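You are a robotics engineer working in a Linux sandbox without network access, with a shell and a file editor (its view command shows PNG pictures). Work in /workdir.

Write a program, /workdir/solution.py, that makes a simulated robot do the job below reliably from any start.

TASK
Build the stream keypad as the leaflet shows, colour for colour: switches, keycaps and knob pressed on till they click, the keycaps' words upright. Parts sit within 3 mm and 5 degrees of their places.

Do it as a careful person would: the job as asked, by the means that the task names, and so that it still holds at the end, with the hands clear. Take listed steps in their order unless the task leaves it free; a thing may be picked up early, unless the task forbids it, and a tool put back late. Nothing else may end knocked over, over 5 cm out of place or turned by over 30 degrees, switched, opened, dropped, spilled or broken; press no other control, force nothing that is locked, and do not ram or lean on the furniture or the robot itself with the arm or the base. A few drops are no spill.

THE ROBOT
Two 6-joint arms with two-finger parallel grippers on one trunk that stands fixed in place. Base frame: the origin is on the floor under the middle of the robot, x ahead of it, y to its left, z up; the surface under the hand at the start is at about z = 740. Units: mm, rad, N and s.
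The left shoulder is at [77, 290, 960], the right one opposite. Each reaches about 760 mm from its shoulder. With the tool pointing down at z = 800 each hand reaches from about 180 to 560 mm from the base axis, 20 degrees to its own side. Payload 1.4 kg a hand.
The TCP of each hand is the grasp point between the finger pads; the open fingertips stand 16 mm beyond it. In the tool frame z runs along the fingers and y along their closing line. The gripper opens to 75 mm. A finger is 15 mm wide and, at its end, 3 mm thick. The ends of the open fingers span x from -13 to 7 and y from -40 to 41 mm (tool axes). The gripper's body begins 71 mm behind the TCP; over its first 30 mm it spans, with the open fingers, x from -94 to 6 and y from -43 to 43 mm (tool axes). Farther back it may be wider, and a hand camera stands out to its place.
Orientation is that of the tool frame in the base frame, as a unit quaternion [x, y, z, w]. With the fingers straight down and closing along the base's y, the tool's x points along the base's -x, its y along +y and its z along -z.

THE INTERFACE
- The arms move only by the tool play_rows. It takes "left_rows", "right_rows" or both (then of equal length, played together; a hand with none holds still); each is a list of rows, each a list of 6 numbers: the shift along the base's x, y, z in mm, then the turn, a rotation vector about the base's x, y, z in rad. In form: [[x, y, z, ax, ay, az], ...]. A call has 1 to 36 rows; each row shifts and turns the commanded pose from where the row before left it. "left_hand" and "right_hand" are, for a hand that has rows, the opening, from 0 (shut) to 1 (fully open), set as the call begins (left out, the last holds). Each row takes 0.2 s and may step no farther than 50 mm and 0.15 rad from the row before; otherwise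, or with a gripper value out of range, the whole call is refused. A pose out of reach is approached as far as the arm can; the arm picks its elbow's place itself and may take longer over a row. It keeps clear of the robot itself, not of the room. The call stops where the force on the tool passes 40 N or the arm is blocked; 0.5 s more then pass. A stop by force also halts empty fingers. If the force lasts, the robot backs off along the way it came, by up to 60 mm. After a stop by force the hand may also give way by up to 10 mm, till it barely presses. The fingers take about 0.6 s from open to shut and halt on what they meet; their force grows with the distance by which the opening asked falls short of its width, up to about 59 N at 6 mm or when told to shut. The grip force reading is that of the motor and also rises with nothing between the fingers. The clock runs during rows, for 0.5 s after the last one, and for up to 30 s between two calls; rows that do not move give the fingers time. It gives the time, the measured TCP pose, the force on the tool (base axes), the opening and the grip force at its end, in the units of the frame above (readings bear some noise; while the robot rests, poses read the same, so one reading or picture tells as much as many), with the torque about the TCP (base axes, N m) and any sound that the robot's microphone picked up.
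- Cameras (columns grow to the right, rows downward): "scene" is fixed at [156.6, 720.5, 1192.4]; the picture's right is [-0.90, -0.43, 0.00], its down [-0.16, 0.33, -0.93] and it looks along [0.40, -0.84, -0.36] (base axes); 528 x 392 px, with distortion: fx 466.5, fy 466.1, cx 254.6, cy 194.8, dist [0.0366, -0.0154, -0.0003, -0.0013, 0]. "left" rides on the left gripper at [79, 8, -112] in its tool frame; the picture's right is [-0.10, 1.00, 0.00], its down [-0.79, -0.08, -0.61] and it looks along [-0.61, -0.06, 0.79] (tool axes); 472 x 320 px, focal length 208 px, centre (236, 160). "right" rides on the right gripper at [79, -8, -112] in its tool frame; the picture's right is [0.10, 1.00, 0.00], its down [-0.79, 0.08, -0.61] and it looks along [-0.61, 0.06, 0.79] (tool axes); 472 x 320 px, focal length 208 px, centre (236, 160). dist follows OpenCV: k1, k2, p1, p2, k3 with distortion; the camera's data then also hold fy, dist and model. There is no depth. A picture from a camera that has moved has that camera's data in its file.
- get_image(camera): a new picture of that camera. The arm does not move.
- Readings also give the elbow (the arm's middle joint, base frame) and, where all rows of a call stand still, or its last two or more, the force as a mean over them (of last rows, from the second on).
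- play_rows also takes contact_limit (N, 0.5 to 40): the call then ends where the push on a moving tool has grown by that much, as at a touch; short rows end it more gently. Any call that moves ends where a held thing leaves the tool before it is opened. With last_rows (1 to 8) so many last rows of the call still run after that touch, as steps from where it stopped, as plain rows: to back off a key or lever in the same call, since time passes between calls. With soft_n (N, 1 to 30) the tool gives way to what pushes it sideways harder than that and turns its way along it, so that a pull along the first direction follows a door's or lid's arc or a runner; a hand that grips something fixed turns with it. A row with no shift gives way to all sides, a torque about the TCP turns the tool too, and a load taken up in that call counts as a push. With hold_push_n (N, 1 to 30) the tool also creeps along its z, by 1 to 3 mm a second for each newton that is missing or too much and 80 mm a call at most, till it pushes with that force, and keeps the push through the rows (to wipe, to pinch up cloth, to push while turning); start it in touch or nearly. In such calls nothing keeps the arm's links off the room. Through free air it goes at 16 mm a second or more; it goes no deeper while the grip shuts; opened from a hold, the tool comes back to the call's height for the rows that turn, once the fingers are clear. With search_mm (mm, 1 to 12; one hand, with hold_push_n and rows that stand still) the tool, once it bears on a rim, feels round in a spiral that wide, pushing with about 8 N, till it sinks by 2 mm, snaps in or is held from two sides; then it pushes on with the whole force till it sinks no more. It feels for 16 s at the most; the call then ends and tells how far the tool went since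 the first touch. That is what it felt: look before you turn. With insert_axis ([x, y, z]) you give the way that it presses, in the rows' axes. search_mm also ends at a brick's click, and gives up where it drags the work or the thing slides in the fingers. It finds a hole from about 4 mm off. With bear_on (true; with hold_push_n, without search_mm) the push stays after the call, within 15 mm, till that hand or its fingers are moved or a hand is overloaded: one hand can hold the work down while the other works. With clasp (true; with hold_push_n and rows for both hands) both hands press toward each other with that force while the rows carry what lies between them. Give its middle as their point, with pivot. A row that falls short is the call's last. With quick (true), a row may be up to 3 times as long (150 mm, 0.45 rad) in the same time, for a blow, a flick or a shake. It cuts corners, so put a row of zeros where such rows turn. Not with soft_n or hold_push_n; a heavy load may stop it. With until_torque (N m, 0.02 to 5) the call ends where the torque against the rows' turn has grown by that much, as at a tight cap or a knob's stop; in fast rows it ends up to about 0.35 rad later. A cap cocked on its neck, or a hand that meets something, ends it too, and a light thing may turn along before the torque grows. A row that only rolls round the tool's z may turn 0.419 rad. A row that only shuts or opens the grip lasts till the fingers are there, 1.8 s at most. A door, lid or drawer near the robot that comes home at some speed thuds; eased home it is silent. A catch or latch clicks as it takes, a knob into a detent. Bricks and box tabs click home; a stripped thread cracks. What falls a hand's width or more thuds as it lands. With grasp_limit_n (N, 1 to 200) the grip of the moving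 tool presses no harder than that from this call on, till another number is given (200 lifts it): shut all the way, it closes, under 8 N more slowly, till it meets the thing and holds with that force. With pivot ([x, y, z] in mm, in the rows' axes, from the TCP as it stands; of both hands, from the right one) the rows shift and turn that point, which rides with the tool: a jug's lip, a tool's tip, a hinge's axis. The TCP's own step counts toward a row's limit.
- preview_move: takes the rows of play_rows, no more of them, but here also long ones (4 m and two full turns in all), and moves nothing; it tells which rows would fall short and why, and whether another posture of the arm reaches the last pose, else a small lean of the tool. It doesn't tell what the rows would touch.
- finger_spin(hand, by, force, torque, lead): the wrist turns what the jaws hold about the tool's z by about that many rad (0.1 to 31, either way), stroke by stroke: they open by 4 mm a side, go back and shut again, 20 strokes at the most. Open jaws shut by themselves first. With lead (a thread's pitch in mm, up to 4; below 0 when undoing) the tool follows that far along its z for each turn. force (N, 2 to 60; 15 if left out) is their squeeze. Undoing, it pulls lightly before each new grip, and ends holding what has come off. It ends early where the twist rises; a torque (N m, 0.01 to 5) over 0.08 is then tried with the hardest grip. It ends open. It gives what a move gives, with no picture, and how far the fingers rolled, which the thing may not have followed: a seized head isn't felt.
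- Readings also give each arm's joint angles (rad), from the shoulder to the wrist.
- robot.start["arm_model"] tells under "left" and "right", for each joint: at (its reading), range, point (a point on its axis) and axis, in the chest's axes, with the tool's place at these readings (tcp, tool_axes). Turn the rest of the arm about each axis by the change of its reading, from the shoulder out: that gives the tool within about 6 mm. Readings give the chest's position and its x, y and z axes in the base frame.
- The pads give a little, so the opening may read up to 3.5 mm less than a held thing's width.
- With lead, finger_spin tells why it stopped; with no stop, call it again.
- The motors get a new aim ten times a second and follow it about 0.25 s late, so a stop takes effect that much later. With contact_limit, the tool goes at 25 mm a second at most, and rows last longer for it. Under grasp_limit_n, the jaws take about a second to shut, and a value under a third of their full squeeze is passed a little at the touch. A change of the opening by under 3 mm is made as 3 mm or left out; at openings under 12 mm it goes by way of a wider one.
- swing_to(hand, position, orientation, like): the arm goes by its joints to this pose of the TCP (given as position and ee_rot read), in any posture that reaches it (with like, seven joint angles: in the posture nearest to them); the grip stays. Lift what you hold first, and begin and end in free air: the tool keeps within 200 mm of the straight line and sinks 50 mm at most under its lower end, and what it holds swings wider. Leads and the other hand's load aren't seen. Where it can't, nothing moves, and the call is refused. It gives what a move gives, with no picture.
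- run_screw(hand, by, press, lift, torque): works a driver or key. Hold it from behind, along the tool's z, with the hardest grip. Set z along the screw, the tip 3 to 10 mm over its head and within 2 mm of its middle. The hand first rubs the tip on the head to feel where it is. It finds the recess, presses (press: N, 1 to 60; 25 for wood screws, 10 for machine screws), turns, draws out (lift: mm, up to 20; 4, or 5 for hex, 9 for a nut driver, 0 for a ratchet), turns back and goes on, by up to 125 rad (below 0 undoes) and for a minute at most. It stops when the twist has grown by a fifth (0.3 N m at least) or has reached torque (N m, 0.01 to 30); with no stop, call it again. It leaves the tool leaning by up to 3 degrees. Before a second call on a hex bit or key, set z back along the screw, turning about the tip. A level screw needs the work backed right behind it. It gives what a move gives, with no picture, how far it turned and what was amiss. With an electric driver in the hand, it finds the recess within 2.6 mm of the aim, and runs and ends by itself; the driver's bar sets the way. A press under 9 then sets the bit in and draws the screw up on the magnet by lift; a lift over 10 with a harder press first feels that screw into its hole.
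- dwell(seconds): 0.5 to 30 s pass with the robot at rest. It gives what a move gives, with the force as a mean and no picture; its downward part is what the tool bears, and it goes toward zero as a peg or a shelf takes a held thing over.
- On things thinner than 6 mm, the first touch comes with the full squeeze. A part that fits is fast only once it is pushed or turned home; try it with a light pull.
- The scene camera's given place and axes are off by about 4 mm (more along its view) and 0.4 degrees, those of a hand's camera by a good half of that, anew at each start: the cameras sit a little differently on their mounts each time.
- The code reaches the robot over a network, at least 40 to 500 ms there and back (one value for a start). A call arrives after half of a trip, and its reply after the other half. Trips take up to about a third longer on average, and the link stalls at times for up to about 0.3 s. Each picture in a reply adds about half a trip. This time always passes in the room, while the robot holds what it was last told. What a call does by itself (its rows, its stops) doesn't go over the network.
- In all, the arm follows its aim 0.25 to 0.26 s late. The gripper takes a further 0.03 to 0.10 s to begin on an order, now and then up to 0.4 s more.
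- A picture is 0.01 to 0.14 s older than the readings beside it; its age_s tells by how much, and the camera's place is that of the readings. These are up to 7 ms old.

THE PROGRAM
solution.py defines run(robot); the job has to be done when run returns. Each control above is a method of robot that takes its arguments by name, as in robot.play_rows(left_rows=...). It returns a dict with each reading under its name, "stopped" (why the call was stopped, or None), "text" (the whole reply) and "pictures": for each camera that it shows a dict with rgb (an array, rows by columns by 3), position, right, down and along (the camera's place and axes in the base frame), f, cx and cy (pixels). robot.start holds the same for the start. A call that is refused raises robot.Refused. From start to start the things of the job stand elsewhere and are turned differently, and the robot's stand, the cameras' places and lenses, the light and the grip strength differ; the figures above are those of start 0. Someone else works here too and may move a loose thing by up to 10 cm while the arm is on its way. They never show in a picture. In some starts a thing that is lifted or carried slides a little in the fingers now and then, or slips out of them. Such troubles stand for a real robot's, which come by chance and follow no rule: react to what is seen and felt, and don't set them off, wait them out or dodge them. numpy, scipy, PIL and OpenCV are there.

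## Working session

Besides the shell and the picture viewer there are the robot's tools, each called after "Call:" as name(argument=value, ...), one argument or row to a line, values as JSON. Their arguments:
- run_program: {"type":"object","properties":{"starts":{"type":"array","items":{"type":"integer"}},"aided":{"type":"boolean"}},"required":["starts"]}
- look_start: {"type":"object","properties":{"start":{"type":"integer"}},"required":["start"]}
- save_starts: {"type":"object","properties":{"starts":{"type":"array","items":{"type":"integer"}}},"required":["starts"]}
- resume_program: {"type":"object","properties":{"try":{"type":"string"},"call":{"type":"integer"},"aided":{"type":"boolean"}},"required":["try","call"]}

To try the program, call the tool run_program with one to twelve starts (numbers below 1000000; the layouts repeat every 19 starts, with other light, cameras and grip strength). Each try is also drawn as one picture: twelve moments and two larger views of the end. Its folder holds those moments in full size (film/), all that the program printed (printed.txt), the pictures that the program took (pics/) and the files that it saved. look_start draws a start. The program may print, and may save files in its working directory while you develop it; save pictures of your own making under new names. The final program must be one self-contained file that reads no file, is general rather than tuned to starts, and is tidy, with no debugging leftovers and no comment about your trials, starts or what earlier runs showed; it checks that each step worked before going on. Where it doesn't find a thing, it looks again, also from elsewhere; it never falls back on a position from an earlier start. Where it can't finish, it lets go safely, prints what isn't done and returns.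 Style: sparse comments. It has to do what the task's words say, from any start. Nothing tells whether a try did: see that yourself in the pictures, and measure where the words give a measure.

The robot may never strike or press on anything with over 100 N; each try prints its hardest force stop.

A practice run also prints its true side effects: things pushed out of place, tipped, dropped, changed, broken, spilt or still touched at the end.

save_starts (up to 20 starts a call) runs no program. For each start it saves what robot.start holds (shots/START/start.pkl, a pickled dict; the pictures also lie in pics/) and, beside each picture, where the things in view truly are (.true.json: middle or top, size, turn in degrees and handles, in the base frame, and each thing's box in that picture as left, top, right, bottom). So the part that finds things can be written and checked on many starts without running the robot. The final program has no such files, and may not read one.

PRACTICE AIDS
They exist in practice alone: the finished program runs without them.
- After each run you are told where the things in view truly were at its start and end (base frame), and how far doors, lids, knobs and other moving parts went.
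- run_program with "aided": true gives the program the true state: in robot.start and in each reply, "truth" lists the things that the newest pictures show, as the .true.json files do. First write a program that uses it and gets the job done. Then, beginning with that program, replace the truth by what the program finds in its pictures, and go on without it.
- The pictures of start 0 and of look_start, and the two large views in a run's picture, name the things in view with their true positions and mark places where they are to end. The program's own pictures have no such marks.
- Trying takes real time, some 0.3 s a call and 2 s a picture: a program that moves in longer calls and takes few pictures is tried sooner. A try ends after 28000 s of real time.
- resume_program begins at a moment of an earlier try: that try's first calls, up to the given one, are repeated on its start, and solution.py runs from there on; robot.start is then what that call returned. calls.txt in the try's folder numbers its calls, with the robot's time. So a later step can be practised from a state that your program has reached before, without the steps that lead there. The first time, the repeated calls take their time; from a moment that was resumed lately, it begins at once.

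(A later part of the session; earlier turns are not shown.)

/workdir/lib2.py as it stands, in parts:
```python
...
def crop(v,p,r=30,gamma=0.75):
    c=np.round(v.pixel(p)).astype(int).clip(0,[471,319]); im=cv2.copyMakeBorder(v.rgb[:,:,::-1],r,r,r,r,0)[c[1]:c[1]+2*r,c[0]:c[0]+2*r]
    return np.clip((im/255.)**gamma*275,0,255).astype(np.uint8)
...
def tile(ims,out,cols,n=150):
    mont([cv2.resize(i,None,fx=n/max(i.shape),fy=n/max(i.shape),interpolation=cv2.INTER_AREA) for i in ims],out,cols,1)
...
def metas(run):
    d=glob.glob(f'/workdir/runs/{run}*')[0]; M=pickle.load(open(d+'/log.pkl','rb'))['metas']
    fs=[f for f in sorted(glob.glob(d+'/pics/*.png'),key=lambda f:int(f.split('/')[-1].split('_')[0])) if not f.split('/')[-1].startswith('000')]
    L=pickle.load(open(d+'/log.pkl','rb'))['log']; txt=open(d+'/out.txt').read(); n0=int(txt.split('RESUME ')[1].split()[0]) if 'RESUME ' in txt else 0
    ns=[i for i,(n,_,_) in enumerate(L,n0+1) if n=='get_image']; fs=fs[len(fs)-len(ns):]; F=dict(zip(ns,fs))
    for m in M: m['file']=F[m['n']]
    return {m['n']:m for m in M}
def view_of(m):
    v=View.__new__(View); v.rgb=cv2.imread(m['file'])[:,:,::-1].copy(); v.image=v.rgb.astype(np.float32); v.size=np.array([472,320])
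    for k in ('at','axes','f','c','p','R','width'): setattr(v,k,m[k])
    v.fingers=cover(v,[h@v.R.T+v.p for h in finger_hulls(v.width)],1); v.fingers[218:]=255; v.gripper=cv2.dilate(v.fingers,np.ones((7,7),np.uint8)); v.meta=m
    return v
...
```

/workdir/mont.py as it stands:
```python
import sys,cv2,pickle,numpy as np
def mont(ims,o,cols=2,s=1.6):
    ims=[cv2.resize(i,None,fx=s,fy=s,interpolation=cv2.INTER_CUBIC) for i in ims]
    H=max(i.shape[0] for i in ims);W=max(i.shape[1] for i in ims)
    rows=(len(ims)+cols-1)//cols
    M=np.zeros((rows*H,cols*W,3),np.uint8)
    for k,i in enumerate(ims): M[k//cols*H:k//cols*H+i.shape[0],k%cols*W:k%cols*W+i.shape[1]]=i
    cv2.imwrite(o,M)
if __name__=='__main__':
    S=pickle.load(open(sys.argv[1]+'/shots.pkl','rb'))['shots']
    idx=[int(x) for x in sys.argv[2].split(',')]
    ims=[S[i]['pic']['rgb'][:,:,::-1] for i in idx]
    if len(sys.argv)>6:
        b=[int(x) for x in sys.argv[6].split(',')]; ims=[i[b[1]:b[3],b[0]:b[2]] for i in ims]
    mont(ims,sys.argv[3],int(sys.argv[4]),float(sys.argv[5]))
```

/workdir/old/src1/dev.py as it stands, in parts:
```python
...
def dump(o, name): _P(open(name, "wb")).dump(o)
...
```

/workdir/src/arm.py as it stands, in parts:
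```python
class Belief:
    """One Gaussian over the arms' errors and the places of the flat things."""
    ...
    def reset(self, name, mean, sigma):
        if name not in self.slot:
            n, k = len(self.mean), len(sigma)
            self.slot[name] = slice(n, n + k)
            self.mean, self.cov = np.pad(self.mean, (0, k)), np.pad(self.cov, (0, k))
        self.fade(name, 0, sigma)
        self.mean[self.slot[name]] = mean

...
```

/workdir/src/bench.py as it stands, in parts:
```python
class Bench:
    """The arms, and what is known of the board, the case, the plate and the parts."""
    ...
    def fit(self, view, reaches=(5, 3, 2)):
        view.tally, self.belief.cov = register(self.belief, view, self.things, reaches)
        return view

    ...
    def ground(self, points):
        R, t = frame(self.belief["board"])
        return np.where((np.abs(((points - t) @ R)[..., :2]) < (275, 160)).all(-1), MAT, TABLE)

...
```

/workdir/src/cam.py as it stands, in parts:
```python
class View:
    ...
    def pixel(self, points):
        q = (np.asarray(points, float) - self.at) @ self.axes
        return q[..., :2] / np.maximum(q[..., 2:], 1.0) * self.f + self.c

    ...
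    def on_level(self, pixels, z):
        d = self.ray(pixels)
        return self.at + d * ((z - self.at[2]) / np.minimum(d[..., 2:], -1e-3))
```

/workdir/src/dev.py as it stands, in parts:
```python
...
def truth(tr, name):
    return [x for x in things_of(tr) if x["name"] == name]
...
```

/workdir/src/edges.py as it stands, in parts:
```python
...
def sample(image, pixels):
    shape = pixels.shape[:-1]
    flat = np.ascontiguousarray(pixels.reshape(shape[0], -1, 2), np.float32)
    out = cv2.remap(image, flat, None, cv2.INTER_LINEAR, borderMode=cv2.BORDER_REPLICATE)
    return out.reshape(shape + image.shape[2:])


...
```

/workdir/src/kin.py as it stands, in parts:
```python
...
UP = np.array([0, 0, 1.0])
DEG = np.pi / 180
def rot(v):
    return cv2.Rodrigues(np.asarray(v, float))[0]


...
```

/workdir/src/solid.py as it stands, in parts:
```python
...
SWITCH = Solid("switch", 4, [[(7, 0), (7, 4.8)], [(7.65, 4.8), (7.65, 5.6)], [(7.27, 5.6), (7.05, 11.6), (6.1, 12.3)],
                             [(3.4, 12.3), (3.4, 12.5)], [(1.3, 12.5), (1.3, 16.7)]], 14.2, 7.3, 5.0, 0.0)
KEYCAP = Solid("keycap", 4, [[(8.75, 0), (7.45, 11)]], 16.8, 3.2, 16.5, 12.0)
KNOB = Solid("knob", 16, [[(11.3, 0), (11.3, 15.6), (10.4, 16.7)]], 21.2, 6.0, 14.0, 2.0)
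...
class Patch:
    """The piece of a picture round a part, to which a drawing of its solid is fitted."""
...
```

Call:
run_program(
  starts=[13,14,15,16,17,18,23,25,31],
  aided=true,
)

```text
start 13: the program ran to its end; ended at 166 s after 79 calls; force stops 0; side effects: none; picture: runs/041_start13/film.png
truly, at the start (base frame, mm): keypad case middle [534.0, 135.0, 766.0], turned -90.0 degrees; switch plate middle [624.0, 135.0, 759.0], turned -90.0 degrees; keypad switch middle [310.0, 64.0, 748.0], turned -88.0 degrees; stream keycap middle [338.0, 200.0, 745.0], turned 165.0 degrees; keypad switch middle [293.0, 266.0, 748.0], turned -93.0 degrees; stream keycap middle [459.0, -54.0, 754.0], turned -10.0 degrees; keypad switch middle [360.0, 276.0, 748.0], turned 179.0 degrees; stream keycap middle [383.0, 339.0, 754.0], turned 162.0 degrees; keypad switch middle [420.0, -67.0, 757.0], turned -18.0 degrees; stream keycap middle [522.0, -110.0, 754.0], turned -75.0 degrees; keypad switch middle [430.0, 326.0, 757.0], turned 40.0 degrees; stream keycap middle [289.0, 170.0, 745.0], turned 165.0 degrees; keypad switch middle [341.0, 98.0, 748.0], turned -163.0 degrees; stream keycap middle [347.0, 134.0, 745.0], turned -15.0 degrees; volume knob middle [301.0, -50.0, 748.0], turned 67.0 degrees; keypad work board middle [529.0, 135.0, 748.0], turned -90.0 degrees
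truly, at the end (base frame, mm): keypad case middle [534.0, 135.0, 766.0], turned -90.0 degrees; switch plate middle [624.0, 135.0, 759.0], turned -90.0 degrees; keypad switch middle [310.0, 64.0, 748.0], turned -88.0 degrees; stream keycap middle [338.0, 200.0, 745.0], turned 165.0 degrees; keypad switch middle [293.0, 266.0, 748.0], turned -93.0 degrees; stream keycap middle [459.0, -54.0, 754.0], turned -10.0 degrees; keypad switch middle [360.0, 276.0, 748.0], turned 179.0 degrees; stream keycap middle [383.0, 339.0, 754.0], turned 162.0 degrees; keypad switch middle [420.0, -67.0, 757.0], turned -18.0 degrees; stream keycap middle [522.0, -110.0, 754.0], turned -75.0 degrees; keypad switch middle [430.0, 326.0, 757.0], turned 40.0 degrees; stream keycap middle [289.0, 170.0, 745.0], turned 165.0 degrees; keypad switch middle [341.0, 98.0, 748.0], turned -163.0 degrees; stream keycap middle [347.0, 134.0, 745.0], turned -15.0 degrees; volume knob middle [301.0, -50.0, 748.0], turned 67.0 degrees; keypad work board middle [529.0, 135.0, 748.0], turned -90.0 degrees

start 14: the program ran to its end; ended at 161 s after 84 calls; force stops 0; side effects: none; picture: runs/041_start14/film.png
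truly, at the start (base frame, mm): keypad case middle [627.0, 30.0, 766.0], turned -90.0 degrees; switch plate middle [717.0, 30.0, 759.0], turned -90.0 degrees; keypad switch middle [410.0, -195.0, 748.0], turned -171.0 degrees; stream keycap middle [377.0, 147.0, 745.0], turned -172.0 degrees; keypad switch middle [539.0, 230.0, 757.0], turned 120.0 degrees; stream keycap middle [619.0, -130.0, 754.0], turned -166.0 degrees; keypad switch middle [572.0, 224.0, 757.0], turned -118.0 degrees; stream keycap middle [367.0, 87.0, 745.0], turned -159.0 degrees; keypad switch middle [474.0, -210.0, 757.0], turned -134.0 degrees; stream keycap middle [545.0, -234.0, 754.0], turned 146.0 degrees; keypad switch middle [395.0, -12.0, 748.0], turned 154.0 degrees; stream keycap middle [409.0, 89.0, 745.0], turned 99.0 degrees; keypad switch middle [336.0, 162.0, 748.0], turned -34.0 degrees; stream keycap middle [357.0, 11.0, 745.0], turned 30.0 degrees; volume knob middle [482.0, -160.0, 757.0], turned -59.0 degrees; keypad work board middle [622.0, 30.0, 748.0], turned -90.0 degrees
truly, at the end (base frame, mm): keypad case middle [627.0, 30.0, 766.0], turned -90.0 degrees; keypad switch middle [410.0, -195.0, 748.0], turned -171.0 degrees; stream keycap middle [377.0, 147.0, 745.0], turned -172.0 degrees; keypad switch middle [539.0, 230.0, 757.0], turned 120.0 degrees; stream keycap middle [619.0, -130.0, 754.0], turned -166.0 degrees; keypad switch middle [572.0, 224.0, 757.0], turned -118.0 degrees; stream keycap middle [367.0, 87.0, 745.0], turned -159.0 degrees; keypad switch middle [474.0, -210.0, 757.0], turned -134.0 degrees; stream keycap middle [545.0, -234.0, 754.0], turned 146.0 degrees; keypad switch middle [395.0, -12.0, 748.0], turned 154.0 degrees; stream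 keycap middle [409.0, 89.0, 745.0], turned 99.0 degrees; keypad switch middle [336.0, 162.0, 748.0], turned -34.0 degrees; stream keycap middle [357.0, 11.0, 745.0], turned 30.0 degrees; volume knob middle [482.0, -160.0, 757.0], turned -59.0 degrees; keypad work board middle [622.0, 30.0, 748.0], turned -90.0 degrees; keypad leaflet middle [903.0, 9.0, 873.0], turned -92.0 degrees

start 15: the program ran to its end; ended at 189 s after 80 calls; force stops 0; side effects: none; picture: runs/041_start15/film.png
truly, at the start (base frame, mm): keypad case middle [577.0, 130.0, 766.0], turned -90.0 degrees; switch plate middle [667.0, 130.0, 759.0], turned -90.0 degrees; keypad switch middle [373.0, 24.0, 748.0], turned 98.0 degrees; stream keycap middle [360.0, 207.0, 745.0], turned -50.0 degrees; keypad switch middle [346.0, 165.0, 748.0], turned 49.0 degrees; stream keycap middle [499.0, -133.0, 754.0], turned 124.0 degrees; keypad switch middle [489.0, 102.0, 757.0], turned -83.0 degrees; stream keycap middle [345.0, 308.0, 745.0], turned -149.0 degrees; keypad switch middle [398.0, -88.0, 748.0], turned 83.0 degrees; stream keycap middle [442.0, -106.0, 754.0], turned -84.0 degrees; keypad switch middle [437.0, 364.0, 757.0], turned -110.0 degrees; stream keycap middle [361.0, 101.0, 745.0], turned -108.0 degrees; keypad switch middle [297.0, 140.0, 748.0], turned -132.0 degrees; stream keycap middle [424.0, 325.0, 754.0], turned -17.0 degrees; volume knob middle [556.0, -103.0, 757.0], turned -150.0 degrees; keypad work board middle [572.0, 130.0, 748.0], turned -90.0 degrees
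truly, at the end (base frame, mm): keypad case middle [577.0, 130.0, 766.0], turned -90.0 degrees; switch plate middle [667.0, 130.0, 759.0], turned -90.0 degrees; stream keycap middle [360.0, 207.0, 745.0], turned -50.0 degrees; keypad switch middle [346.0, 165.0, 748.0], turned 49.0 degrees; stream keycap middle [499.0, -133.0, 754.0], turned 124.0 degrees; keypad switch middle [489.0, 102.0, 757.0], turned -83.0 degrees; stream keycap middle [345.0, 308.0, 745.0], turned -149.0 degrees; keypad switch middle [437.0, 364.0, 757.0], turned -110.0 degrees; keypad switch middle [297.0, 140.0, 748.0], turned -132.0 degrees; stream keycap middle [424.0, 325.0, 754.0], turned -17.0 degrees; volume knob middle [556.0, -103.0, 757.0], turned -150.0 degrees; keypad work board middle [572.0, 130.0, 748.0], turned -90.0 degrees; keypad leaflet middle [852.0, 102.0, 873.0], turned -90.0 degrees; teal t-shirt middle [602.0, 570.0, 751.0], its own corners (two of the hem, then the upper outer ends) [[445.0, 524.0, 749.0], [445.0, 616.0, 750.0], [547.0, 670.0, 750.0], [547.0, 469.0, 750.0]], the middle of its top edge [419.0, 570.0, 742.0], 28% lying open

start 16: the program ran to its end; ended at 179 s after 84 calls; force stops 0; side effects: none; picture: runs/041_start16/film.png
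truly, at the start (base frame, mm): keypad case middle [527.0, 30.0, 766.0], turned -90.0 degrees; switch plate middle [617.0, 30.0, 759.0], turned -90.0 degrees; keypad switch middle [463.0, -164.0, 757.0], turned 163.0 degrees; stream keycap middle [271.0, 80.0, 745.0], turned -104.0 degrees; keypad switch middle [341.0, 195.0, 748.0], turned 87.0 degrees; stream keycap middle [325.0, -40.0, 745.0], turned 113.0 degrees; keypad switch middle [392.0, 219.0, 757.0], turned -65.0 degrees; stream keycap middle [385.0, 167.0, 754.0], turned -108.0 degrees; keypad switch middle [516.0, -227.0, 757.0], turned 60.0 degrees; stream keycap middle [307.0, -184.0, 745.0], turned -93.0 degrees; keypad switch middle [311.0, 90.0, 748.0], turned 6.0 degrees; stream keycap middle [435.0, 120.0, 754.0], turned 67.0 degrees; keypad switch middle [303.0, 234.0, 748.0], turned 136.0 degrees; stream keycap middle [321.0, 142.0, 745.0], turned -111.0 degrees; volume knob middle [393.0, -189.0, 757.0], turned 51.0 degrees; keypad work board middle [522.0, 30.0, 748.0], turned -90.0 degrees
truly, at the end (base frame, mm): keypad case middle [527.0, 30.0, 766.0], turned -90.0 degrees; switch plate middle [617.0, 30.0, 759.0], turned -90.0 degrees; keypad switch middle [463.0, -164.0, 757.0], turned 163.0 degrees; stream keycap middle [271.0, 80.0, 745.0], turned -104.0 degrees; keypad switch middle [341.0, 195.0, 748.0], turned 87.0 degrees; stream keycap middle [325.0, -40.0, 745.0], turned 113.0 degrees; keypad switch middle [392.0, 219.0, 757.0], turned -65.0 degrees; stream keycap middle [385.0, 167.0, 754.0], turned -108.0 degrees; keypad switch middle [516.0, -227.0, 757.0], turned 60.0 degrees; stream keycap middle [307.0, -184.0, 745.0], turned -93.0 degrees; keypad switch middle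 [311.0, 90.0, 748.0], turned 6.0 degrees; stream keycap middle [435.0, 120.0, 754.0], turned 67.0 degrees; keypad switch middle [303.0, 234.0, 748.0], turned 136.0 degrees; stream keycap middle [321.0, 142.0, 745.0], turned -111.0 degrees; volume knob middle [393.0, -189.0, 757.0], turned 51.0 degrees; keypad work board middle [522.0, 30.0, 748.0], turned -90.0 degrees

start 17: the program ran to its end; ended at 160 s after 82 calls; force stops 0; side effects: none; picture: runs/041_start17/film.png
truly, at the start (base frame, mm): keypad case middle [577.0, -70.0, 766.0], turned -90.0 degrees; switch plate middle [667.0, -70.0, 759.0], turned -90.0 degrees; keypad switch middle [472.0, -309.0, 757.0], turned -130.0 degrees; stream keycap middle [399.0, -10.0, 745.0], turned 12.0 degrees; keypad switch middle [306.0, -26.0, 748.0], turned -52.0 degrees; stream keycap middle [568.0, -217.0, 754.0], turned -4.0 degrees; keypad switch middle [330.0, -65.0, 748.0], turned 153.0 degrees; stream keycap middle [375.0, -79.0, 745.0], turned 4.0 degrees; keypad switch middle [414.0, -260.0, 757.0], turned -51.0 degrees; stream keycap middle [516.0, -265.0, 754.0], turned 141.0 degrees; keypad switch middle [429.0, 155.0, 757.0], turned -154.0 degrees; stream keycap middle [451.0, 119.0, 754.0], turned -137.0 degrees; keypad switch middle [298.0, 27.0, 748.0], turned 149.0 degrees; stream keycap middle [308.0, -116.0, 745.0], turned 148.0 degrees; volume knob middle [380.0, -182.0, 748.0], turned 97.0 degrees; keypad work board middle [572.0, -70.0, 748.0], turned -90.0 degrees
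truly, at the end (base frame, mm): keypad case middle [577.0, -70.0, 766.0], turned -90.0 degrees; switch plate middle [667.0, -70.0, 759.0], turned -90.0 degrees; keypad switch middle [472.0, -309.0, 757.0], turned -130.0 degrees; stream keycap middle [399.0, -10.0, 745.0], turned 12.0 degrees; keypad switch middle [306.0, -26.0, 748.0], turned -52.0 degrees; stream keycap middle [568.0, -217.0, 754.0], turned -4.0 degrees; keypad switch middle [330.0, -65.0, 748.0], turned 153.0 degrees; stream keycap middle [375.0, -79.0, 745.0], turned 4.0 degrees; keypad switch middle [414.0, -260.0, 757.0], turned -51.0 degrees; stream keycap middle [516.0, -265.0, 754.0], turned 141.0 degrees; keypad switch middle [429.0, 155.0, 757.0], turned -154.0 degrees; stream keycap middle [451.0, 119.0, 754.0], turned -137.0 degrees; keypad switch middle [298.0, 27.0, 748.0], turned 149.0 degrees; stream keycap middle [308.0, -116.0, 745.0], turned 148.0 degrees; volume knob middle [380.0, -182.0, 748.0], turned 97.0 degrees; keypad work board middle [572.0, -70.0, 748.0], turned -90.0 degrees

start 18: the program ran to its end; ended at 181 s after 83 calls; force stops 0; side effects: none; picture: runs/041_start18/film.png
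truly, at the start (base frame, mm): keypad case middle [527.0, 80.0, 766.0], turned -90.0 degrees; switch plate middle [617.0, 80.0, 759.0], turned -90.0 degrees; keypad switch middle [277.0, -37.0, 748.0], turned 54.0 degrees; stream keycap middle [324.0, 67.0, 745.0], turned -33.0 degrees; keypad switch middle [231.0, 79.0, 748.0], turned -165.0 degrees; stream keycap middle [540.0, -149.0, 754.0], turned -139.0 degrees; keypad switch middle [453.0, 272.0, 757.0], turned 80.0 degrees; stream keycap middle [256.0, 170.0, 745.0], turned -59.0 degrees; keypad switch middle [392.0, -111.0, 757.0], turned -13.0 degrees; stream keycap middle [331.0, 20.0, 745.0], turned -87.0 degrees; keypad switch middle [333.0, 121.0, 748.0], turned 6.0 degrees; stream keycap middle [275.0, 103.0, 745.0], turned 24.0 degrees; keypad switch middle [286.0, 43.0, 748.0], turned 170.0 degrees; stream keycap middle [381.0, 266.0, 754.0], turned -112.0 degrees; volume knob middle [320.0, -35.0, 748.0], turned -88.0 degrees; keypad work board middle [522.0, 80.0, 748.0], turned -90.0 degrees
truly, at the end (base frame, mm): keypad case middle [527.0, 80.0, 766.0], turned -90.0 degrees; switch plate middle [617.0, 80.0, 759.0], turned -90.0 degrees; keypad switch middle [277.0, -37.0, 748.0], turned 54.0 degrees; stream keycap middle [324.0, 67.0, 745.0], turned -33.0 degrees; keypad switch middle [231.0, 79.0, 748.0], turned -165.0 degrees; stream keycap middle [540.0, -149.0, 754.0], turned -139.0 degrees; keypad switch middle [453.0, 272.0, 757.0], turned 80.0 degrees; stream keycap middle [256.0, 170.0, 745.0], turned -59.0 degrees; keypad switch middle [392.0, -111.0, 757.0], turned -13.0 degrees; stream keycap middle [331.0, 20.0, 745.0], turned -87.0 degrees; keypad switch middle [333.0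, 121.0, 748.0], turned 6.0 degrees; stream keycap middle [275.0, 103.0, 745.0], turned 24.0 degrees; keypad switch middle [286.0, 43.0, 748.0], turned 170.0 degrees; stream keycap middle [381.0, 266.0, 754.0], turned -112.0 degrees; volume knob middle [320.0, -35.0, 748.0], turned -88.0 degrees; keypad work board middle [522.0, 80.0, 748.0], turned -90.0 degrees

start 23: the program ran to its end; ended at 190 s after 80 calls; force stops 0; side effects: none; picture: runs/041_start23/film.png
truly, at the start (base frame, mm): keypad case middle [527.0, 30.0, 766.0], turned -90.0 degrees; switch plate middle [617.0, 30.0, 759.0], turned -90.0 degrees; keypad switch middle [439.0, -204.0, 757.0], turned -138.0 degrees; stream keycap middle [267.0, 13.0, 745.0], turned -77.0 degrees; keypad switch middle [349.0, 193.0, 748.0], turned 176.0 degrees; stream keycap middle [367.0, -178.0, 754.0], turned -142.0 degrees; keypad switch middle [292.0, 58.0, 748.0], turned 21.0 degrees; stream keycap middle [383.0, 257.0, 754.0], turned 34.0 degrees; keypad switch middle [271.0, -122.0, 748.0], turned -12.0 degrees; stream keycap middle [377.0, -222.0, 754.0], turned -45.0 degrees; keypad switch middle [484.0, 234.0, 757.0], turned -130.0 degrees; stream keycap middle [306.0, 131.0, 745.0], turned 69.0 degrees; keypad switch middle [309.0, -56.0, 748.0], turned -164.0 degrees; stream keycap middle [262.0, 151.0, 745.0], turned 0.0 degrees; volume knob middle [482.0, -189.0, 757.0], turned -52.0 degrees; keypad work board middle [522.0, 30.0, 748.0], turned -90.0 degrees
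truly, at the end (base frame, mm): keypad case middle [527.0, 30.0, 766.0], turned -90.0 degrees; switch plate middle [617.0, 30.0, 759.0], turned -90.0 degrees; keypad switch middle [439.0, -204.0, 757.0], turned -138.0 degrees; stream keycap middle [267.0, 13.0, 745.0], turned -77.0 degrees; keypad switch middle [349.0, 193.0, 748.0], turned 176.0 degrees; stream keycap middle [367.0, -178.0, 754.0], turned -142.0 degrees; keypad switch middle [292.0, 58.0, 748.0], turned 21.0 degrees; stream keycap middle [383.0, 257.0, 754.0], turned 34.0 degrees; keypad switch middle [271.0, -122.0, 748.0], turned -12.0 degrees; stream keycap middle [377.0, -222.0, 754.0], turned -45.0 degrees; keypad switch middle [484.0, 234.0, 757.0], turned -130.0 degrees; stream keycap middle [306.0, 131.0, 745.0], turned 69.0 degrees; keypad switch middle [309.0, -56.0, 748.0], turned -164.0 degrees; stream keycap middle [262.0, 151.0, 745.0], turned 0.0 degrees; volume knob middle [482.0, -189.0, 757.0], turned -52.0 degrees; keypad work board middle [522.0, 30.0, 748.0], turned -90.0 degrees

start 25: the program ran to its end; ended at 161 s after 79 calls; force stops 0; side effects: none; picture: runs/041_start25/film.png
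truly, at the start (base frame, mm): keypad case middle [627.0, -70.0, 766.0], turned -90.0 degrees; switch plate middle [717.0, -70.0, 759.0], turned -90.0 degrees; keypad switch middle [492.0, -316.0, 757.0], turned -30.0 degrees; stream keycap middle [540.0, 164.0, 754.0], turned -49.0 degrees; keypad switch middle [517.0, 111.0, 757.0], turned -19.0 degrees; stream keycap middle [601.0, -280.0, 754.0], turned -57.0 degrees; keypad switch middle [507.0, 19.0, 757.0], turned -126.0 degrees; stream keycap middle [480.0, 163.0, 754.0], turned -2.0 degrees; keypad switch middle [467.0, -257.0, 757.0], turned 156.0 degrees; stream keycap middle [369.0, -217.0, 745.0], turned -97.0 degrees; keypad switch middle [449.0, 90.0, 748.0], turned -9.0 degrees; stream keycap middle [400.0, -76.0, 745.0], turned -2.0 degrees; keypad switch middle [429.0, 49.0, 748.0], turned -131.0 degrees; stream keycap middle [406.0, -26.0, 745.0], turned 17.0 degrees; volume knob middle [543.0, -297.0, 757.0], turned -95.0 degrees; keypad work board middle [622.0, -70.0, 748.0], turned -90.0 degrees
truly, at the end (base frame, mm): keypad case middle [627.0, -70.0, 766.0], turned -90.0 degrees; switch plate middle [717.0, -70.0, 759.0], turned -90.0 degrees; keypad switch middle [492.0, -316.0, 757.0], turned -30.0 degrees; stream keycap middle [540.0, 164.0, 754.0], turned -49.0 degrees; keypad switch middle [517.0, 111.0, 757.0], turned -19.0 degrees; stream keycap middle [601.0, -280.0, 754.0], turned -57.0 degrees; keypad switch middle [564.0, 17.0, 757.0], turned -134.0 degrees; stream keycap middle [480.0, 163.0, 754.0], turned -2.0 degrees; keypad switch middle [467.0, -257.0, 757.0], turned 156.0 degrees; stream keycap middle [369.0, -217.0, 745.0], turned -97.0 degrees; keypad switch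 middle [449.0, 90.0, 748.0], turned -9.0 degrees; stream keycap middle [400.0, -76.0, 745.0], turned -2.0 degrees; keypad switch middle [429.0, 49.0, 748.0], turned -131.0 degrees; stream keycap middle [406.0, -26.0, 745.0], turned 17.0 degrees; volume knob middle [543.0, -297.0, 757.0], turned -95.0 degrees; keypad work board middle [622.0, -70.0, 748.0], turned -90.0 degrees

start 31: the program ran to its end; ended at 193 s after 79 calls; force stops 0; side effects: none; picture: runs/041_start31/film.png
truly, at the start (base frame, mm): keypad case middle [627.0, 30.0, 766.0], turned -90.0 degrees; switch plate middle [717.0, 30.0, 759.0], turned -90.0 degrees; keypad switch middle [556.0, -171.0, 757.0], turned -177.0 degrees; stream keycap middle [342.0, 111.0, 745.0], turned -135.0 degrees; keypad switch middle [485.0, 225.0, 757.0], turned -136.0 degrees; stream keycap middle [449.0, -84.0, 745.0], turned -130.0 degrees; keypad switch middle [544.0, 227.0, 757.0], turned -66.0 degrees; stream keycap middle [478.0, 264.0, 754.0], turned -134.0 degrees; keypad switch middle [618.0, -227.0, 757.0], turned 83.0 degrees; stream keycap middle [448.0, -192.0, 745.0], turned -98.0 degrees; keypad switch middle [402.0, 88.0, 748.0], turned 83.0 degrees; stream keycap middle [393.0, 184.0, 745.0], turned 131.0 degrees; keypad switch middle [450.0, 136.0, 748.0], turned 135.0 degrees; stream keycap middle [372.0, 25.0, 745.0], turned 68.0 degrees; volume knob middle [541.0, -221.0, 757.0], turned -58.0 degrees
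truly, at the end (base frame, mm): keypad case middle [627.0, 30.0, 766.0], turned -90.0 degrees; switch plate middle [717.0, 30.0, 759.0], turned -90.0 degrees; keypad switch middle [556.0, -171.0, 757.0], turned -177.0 degrees; stream keycap middle [342.0, 111.0, 745.0], turned -135.0 degrees; keypad switch middle [485.0, 225.0, 757.0], turned -136.0 degrees; stream keycap middle [449.0, -84.0, 745.0], turned -130.0 degrees; keypad switch middle [544.0, 227.0, 757.0], turned -66.0 degrees; stream keycap middle [478.0, 264.0, 754.0], turned -134.0 degrees; keypad switch middle [618.0, -227.0, 757.0], turned 83.0 degrees; stream keycap middle [448.0, -192.0, 745.0], turned -98.0 degrees; keypad switch middle [402.0, 88.0, 748.0], turned 83.0 degrees; stream keycap middle [393.0, 184.0, 745.0], turned 131.0 degrees; keypad switch middle [450.0, 136.0, 748.0], turned 135.0 degrees; stream keycap middle [372.0, 25.0, 745.0], turned 68.0 degrees; volume knob middle [541.0, -221.0, 757.0], turned -58.0 degrees; keypad work board middle [622.0, 30.0, 748.0], turned -90.0 degrees
```

```bash
cd /workdir && cat > data.py <<'E'
from lib2 import *
RUNS=['040_start%d'%s for s in (0,1,2,3,5,7,8,9,10,11)]+['041_start%d'%s for s in (13,14,15,16,17,18,23,25,31)]
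SOL={'switch':SWITCH,'keycap':KEYCAP,'knob':KNOB}
def dataset(run):
    M=list(metas(run).values()); M.sort(key=lambda m:m['n'])
    tb=next(t for m in M for t in truth(m['truth'],'keypad work board'))
    for m in M:
        b=m['places']['board']; d=b[2]-tb['yaw']*DEG; m['true']={}
        for k,t in m['known'].items():
            c=rot([0,0,d])@(np.array(t['centre'])-[*tb['centre'][:2],0])+[b[0],b[1],0]
            m['true'][k]=dict(c=c,yaw=t['yaw']*DEG+d,tilt=t['tilt'],foot=t['foot_top_z'][0],size=t['size'])
    return M
def bench_of(m):
    B=Bench.__new__(Bench); B.belief=Belief(); B.loose=[]; B.mounted=[(c,SOL[s]) for c,s in m['mounted']]; B.plate,B.plate_low=m['plate']
    for k,v in m['places'].items(): B.belief.reset(k,v,[1,1,1])
    return B
E
python3 - <<'E'
import sys; sys.path.insert(0,'/workdir')
from data import *
for run in RUNS:
    M=dataset(run); V=[view_of(m) for m in M[:10]]; out=[]
    for k,t in M[0]['true'].items():
        n=0
        for v in V:
            px=v.pixel(t['c']); 
            if 8<px[0]<464 and 8<px[1]<210 and not v.gripper[int(px[1]),int(px[0])] and np.linalg.norm(t['c']-v.at)<420: n+=1
        out.append(n)
    print(run,out)
M=dataset('041_start18')
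mont([view_of(m).rgb[:220,:,::-1] for m in M[:10]]+[view_of(m).rgb[:220,:,::-1] for m in dataset('040_start2')[:5]],'v/a.png',3,1)
E
```

```text
040_start0 [3, 5, 6, 5, 4, 6, 4, 4, 4, 4, 8, 4, 4]
040_start1 [3, 5, 4, 4, 3, 4, 2, 3, 7, 4, 4, 6, 3]
040_start2 [3, 4, 6, 4, 2, 2, 2, 2, 3, 3, 6, 4, 4]
040_start3 [3, 6, 4, 4, 2, 3, 4, 5, 4, 7, 4, 6, 5]
040_start5 [4, 4, 6, 5, 4, 6, 4, 3, 7, 8, 4, 4, 2]
040_start7 [4, 4, 4, 3, 4, 7, 4, 4, 6, 8, 3, 3, 7]
040_start8 [7, 2, 4, 5, 0, 1, 6, 4, 3, 2, 3, 5, 4]
040_start9 [5, 5, 6, 4, 5, 2, 3, 3, 3, 5, 4, 4, 4]
040_start10 [7, 2, 1, 4, 2, 6, 2, 4, 4, 2, 3, 2, 4]
040_start11 [4, 5, 3, 6, 5, 8, 2, 5, 5, 4, 3, 4, 4]
041_start13 [4, 2, 2, 5, 2, 2, 6, 4, 1, 3, 4, 4, 4]
041_start14 [4, 4, 4, 2, 3, 6, 4, 4, 8, 6, 2, 7, 4]
041_start15 [6, 2, 4, 3, 2, 2, 6, 4, 1, 5, 4, 0, 2]
041_start16 [4, 4, 2, 6, 2, 4, 4, 3, 4, 6, 2, 5, 3]
041_start17 [1, 6, 4, 3, 5, 5, 1, 4, 5, 5, 4, 4, 4]
041_start18 [4, 7, 3, 3, 3, 3, 6, 6, 5, 4, 3, 1, 6]
041_start23 [5, 4, 2, 4, 4, 2, 3, 2, 4, 4, 3, 3, 4]
041_start25 [2, 3, 4, 2, 4, 4, 4, 3, 4, 7, 6, 8, 2]
041_start31 [3, 5, 4, 4, 3, 4, 2, 4, 6, 5, 4, 6, 3]
```

View /workdir/v/a.png

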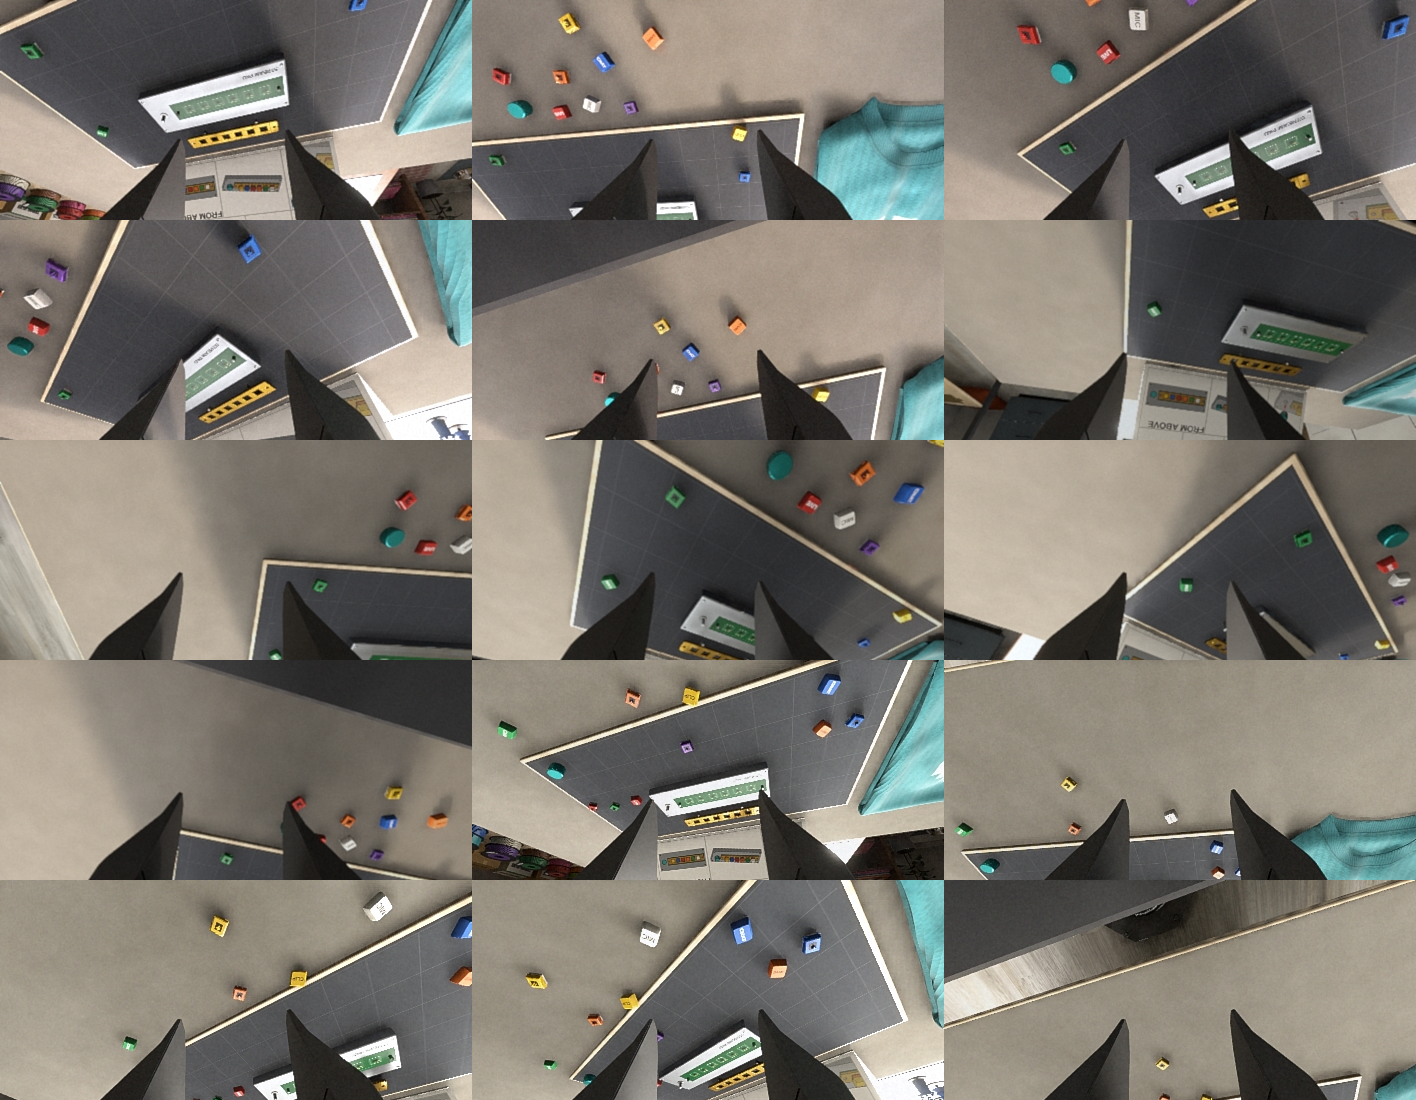

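```bash
cd /workdir && python3 - <<'E'
import sys; sys.path.insert(0,'/workdir')
from data import *
S={}; ims=[]
for run in RUNS:
    for m in dataset(run):
        v=view_of(m); hsv=cv2.cvtColor(cv2.GaussianBlur(v.image,(0,0),0.8),cv2.COLOR_RGB2HSV)
        for k,t in m['true'].items():
            px=v.pixel(t['c']); d=np.linalg.norm(t['c']-v.at)
            if 15<px[0]<457 and 15<px[1]<200 and not v.gripper[int(px[1])-6:int(px[1])+7,int(px[0])-6:int(px[0])+7].any() and d<330 and (t['c']-v.at)@v.axes[:,2]>50:
                r=int(5.5*208/d); w=hsv[int(px[1])-r:int(px[1])+r+1,int(px[0])-r:int(px[0])+r+1].reshape(-1,3)
                if k[0]!='white': w=w[w[:,1]>np.median(w[:,1])*0.8]
                h=(w[:,0]+40)%360-40
                S.setdefault(k,[]).append([np.median(h),np.median(w[:,1])*100,np.median(w[:,2])])
                if m.get('inspect')==k and run in ('040_start0','040_start7','040_start11','041_start18'): ims.append(crop(v,t['c'],26))
        B=bench_of(m)
        g=v.on_level(np.stack(np.meshgrid(np.arange(10,460,20),np.arange(10,130,20)),-1).reshape(-1,2),740); px=v.pixel(g).round().astype(int); w=hsv[px[:,1],px[:,0]]
        ok=(g[:,0]>230)&(g[:,0]<600)&(np.abs(g[:,1])<300)
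        for nm,z in (('table',740),('mat',749)):
            q=w[ok&(B.ground(g)==z)]
            if len(q)>20: S.setdefault((nm,''),[]).append(np.median(q,0)*[1,100,1])
for k,v in sorted(S.items()):
    v=np.array(v); print(k,len(v),*[np.percentile(v[:,i],[1,10,50,90,99]).round().astype(int) for i in range(3)])
tile(ims,'v/a.png',13,118)
E
```

```text
('blue', 'keycap') 178 [217 219 220 221 223] [42 53 63 69 74] [ 42  62 106 206 238]
('blue', 'switch') 173 [165 219 221 223 227] [ 9 43 60 71 78] [ 30  46  78 164 194]
('green', 'keycap') 192 [ 49 128 135 142 159] [ 8 40 56 62 65] [ 31  43  66 164 214]
('green', 'switch') 167 [ 26 120 135 145 175] [17 33 49 62 72] [ 28  39  64 138 189]
('mat', '') 471 [ 23  34 218 232 306] [ 2  4 10 16 23] [ 48  65  89 110 122]
('orange', 'keycap') 173 [19 20 21 23 25] [46 60 76 81 84] [ 58  72 148 229 247]
('orange', 'switch') 173 [12 17 20 22 27] [31 47 71 79 85] [ 50  71 125 201 233]
('purple', 'switch') 186 [ 38 261 270 280 291] [10 31 44 51 56] [ 36  44  87 151 188]
('red', 'keycap') 182 [-2  1  4  6 51] [37 54 72 78 82] [ 40  58  92 175 235]
('red', 'switch') 175 [-5  0  3  5 16] [31 41 66 77 82] [ 37  51  86 172 208]
('table', '') 513 [ 22  30  38  75 223] [ 2  3 10 19 22] [ 77  95 120 160 190]
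('teal', 'knob') 177 [167 171 179 184 186] [27 62 75 83 88] [ 25  41  64 221 254]
('white', 'keycap') 165 [ 23  30  41 161 224] [ 0  2  7 18 22] [ 58  78 144 225 249]
('yellow', 'keycap') 157 [40 42 45 50 55] [22 57 77 84 86] [ 55  77 141 231 247]
('yellow', 'switch') 166 [36 41 44 47 50] [32 47 73 81 87] [ 59  69 125 193 223]
```

View /workdir/v/a.png

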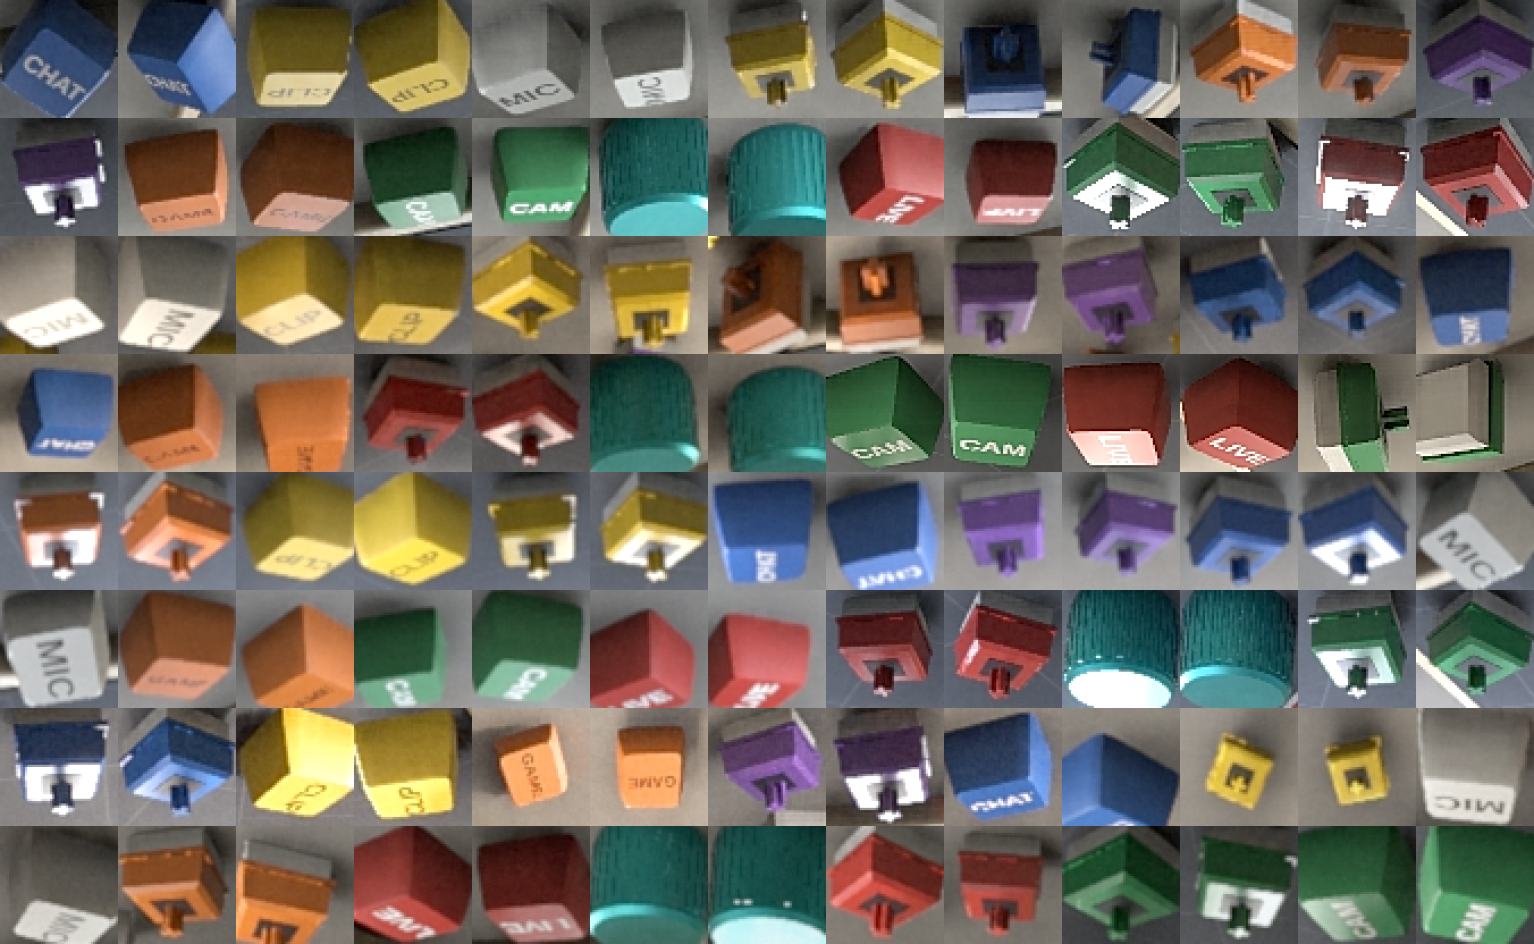

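```bash
cd /workdir && python3 - <<'E'
import sys; sys.path.insert(0,'/workdir')
from data import *
acc={}; ims=[]
g=np.stack(np.meshgrid(np.arange(-7.4,7.5,.2),np.arange(7.4,-7.5,-.2)),-1)
for run in RUNS:
    M=dataset(run)
    for k,t in M[0]['true'].items():
        if t['tilt']>2: print(run,k,t['c'],'yaw %.0f'%(t['yaw']/DEG),t['tilt'],t['foot'],t['size'],M[0]['places']['board'])
    for m in M:
        k=m.get('inspect')
        if not k or k[1]!='keycap': continue
        t=m['true'][k]; v=view_of(m)
        if t['tilt']>2: continue
        p,R=np.r_[t['c'][:2],t['foot']],rot(UP*t['yaw'])
        P=Patch(v,KEYCAP,p,R,v.fingers,10).fit(p,R,np.diag([3,3,.2,0,0,.03])[[0,1,2,5]],8)
        top=sample(v.image,v.pixel(np.dstack([g,np.full(g.shape[:2],11)])@P.R.T+P.p))
        d=v.at-P.p; acc.setdefault(k[0],[]).append((top,d[2]/np.linalg.norm(d)**2))
pickle.dump(acc,open('tops.pkl','wb'))
for c,L in acc.items():
    ims+=[np.clip(t[:,:,::-1]*1.1,0,255).astype(np.uint8) for t,_ in L[:13]]+[np.clip(np.mean([t for t,_ in L],0)[:,:,::-1]*1.2,0,255).astype(np.uint8)]
tile(ims,'v/a.png',14,108)
E
```

```text
040_start0 ('blue', 'switch') [442.1  57.1 747. ] yaw 176 98 738.0 [16.0, 16.0, 17.0] [616.3 -25.6  -1.6]
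040_start0 ('blue', 'keycap') [453.7 210.  752. ] yaw 46 38 740.0 [18.0, 18.0, 11.0] [616.3 -25.6  -1.6]
040_start2 ('yellow', 'keycap') [453.1 107.9 751. ] yaw -119 27 740.0 [18.0, 18.0, 11.0] [622.2  80.5  -1.6]
040_start7 ('green', 'switch') [ 548.9 -271.3  747. ] yaw -109 98 738.0 [16.0, 16.0, 17.0] [632.1  38.4  -1.6]
040_start7 ('orange', 'switch') [455.5 182.4 747. ] yaw -160 98 738.0 [16.0, 16.0, 17.0] [632.1  38.4  -1.6]
040_start10 ('red', 'keycap') [ 453.3 -142.4  752. ] yaw 147 36 740.0 [18.0, 18.0, 11.0] [522.7 139.   -1.6]
040_start11 ('white', 'keycap') [446.5  33.3 749. ] yaw 8 30 740.0 [18.0, 18.0, 11.0] [618.1  16.4  -1.6]
```

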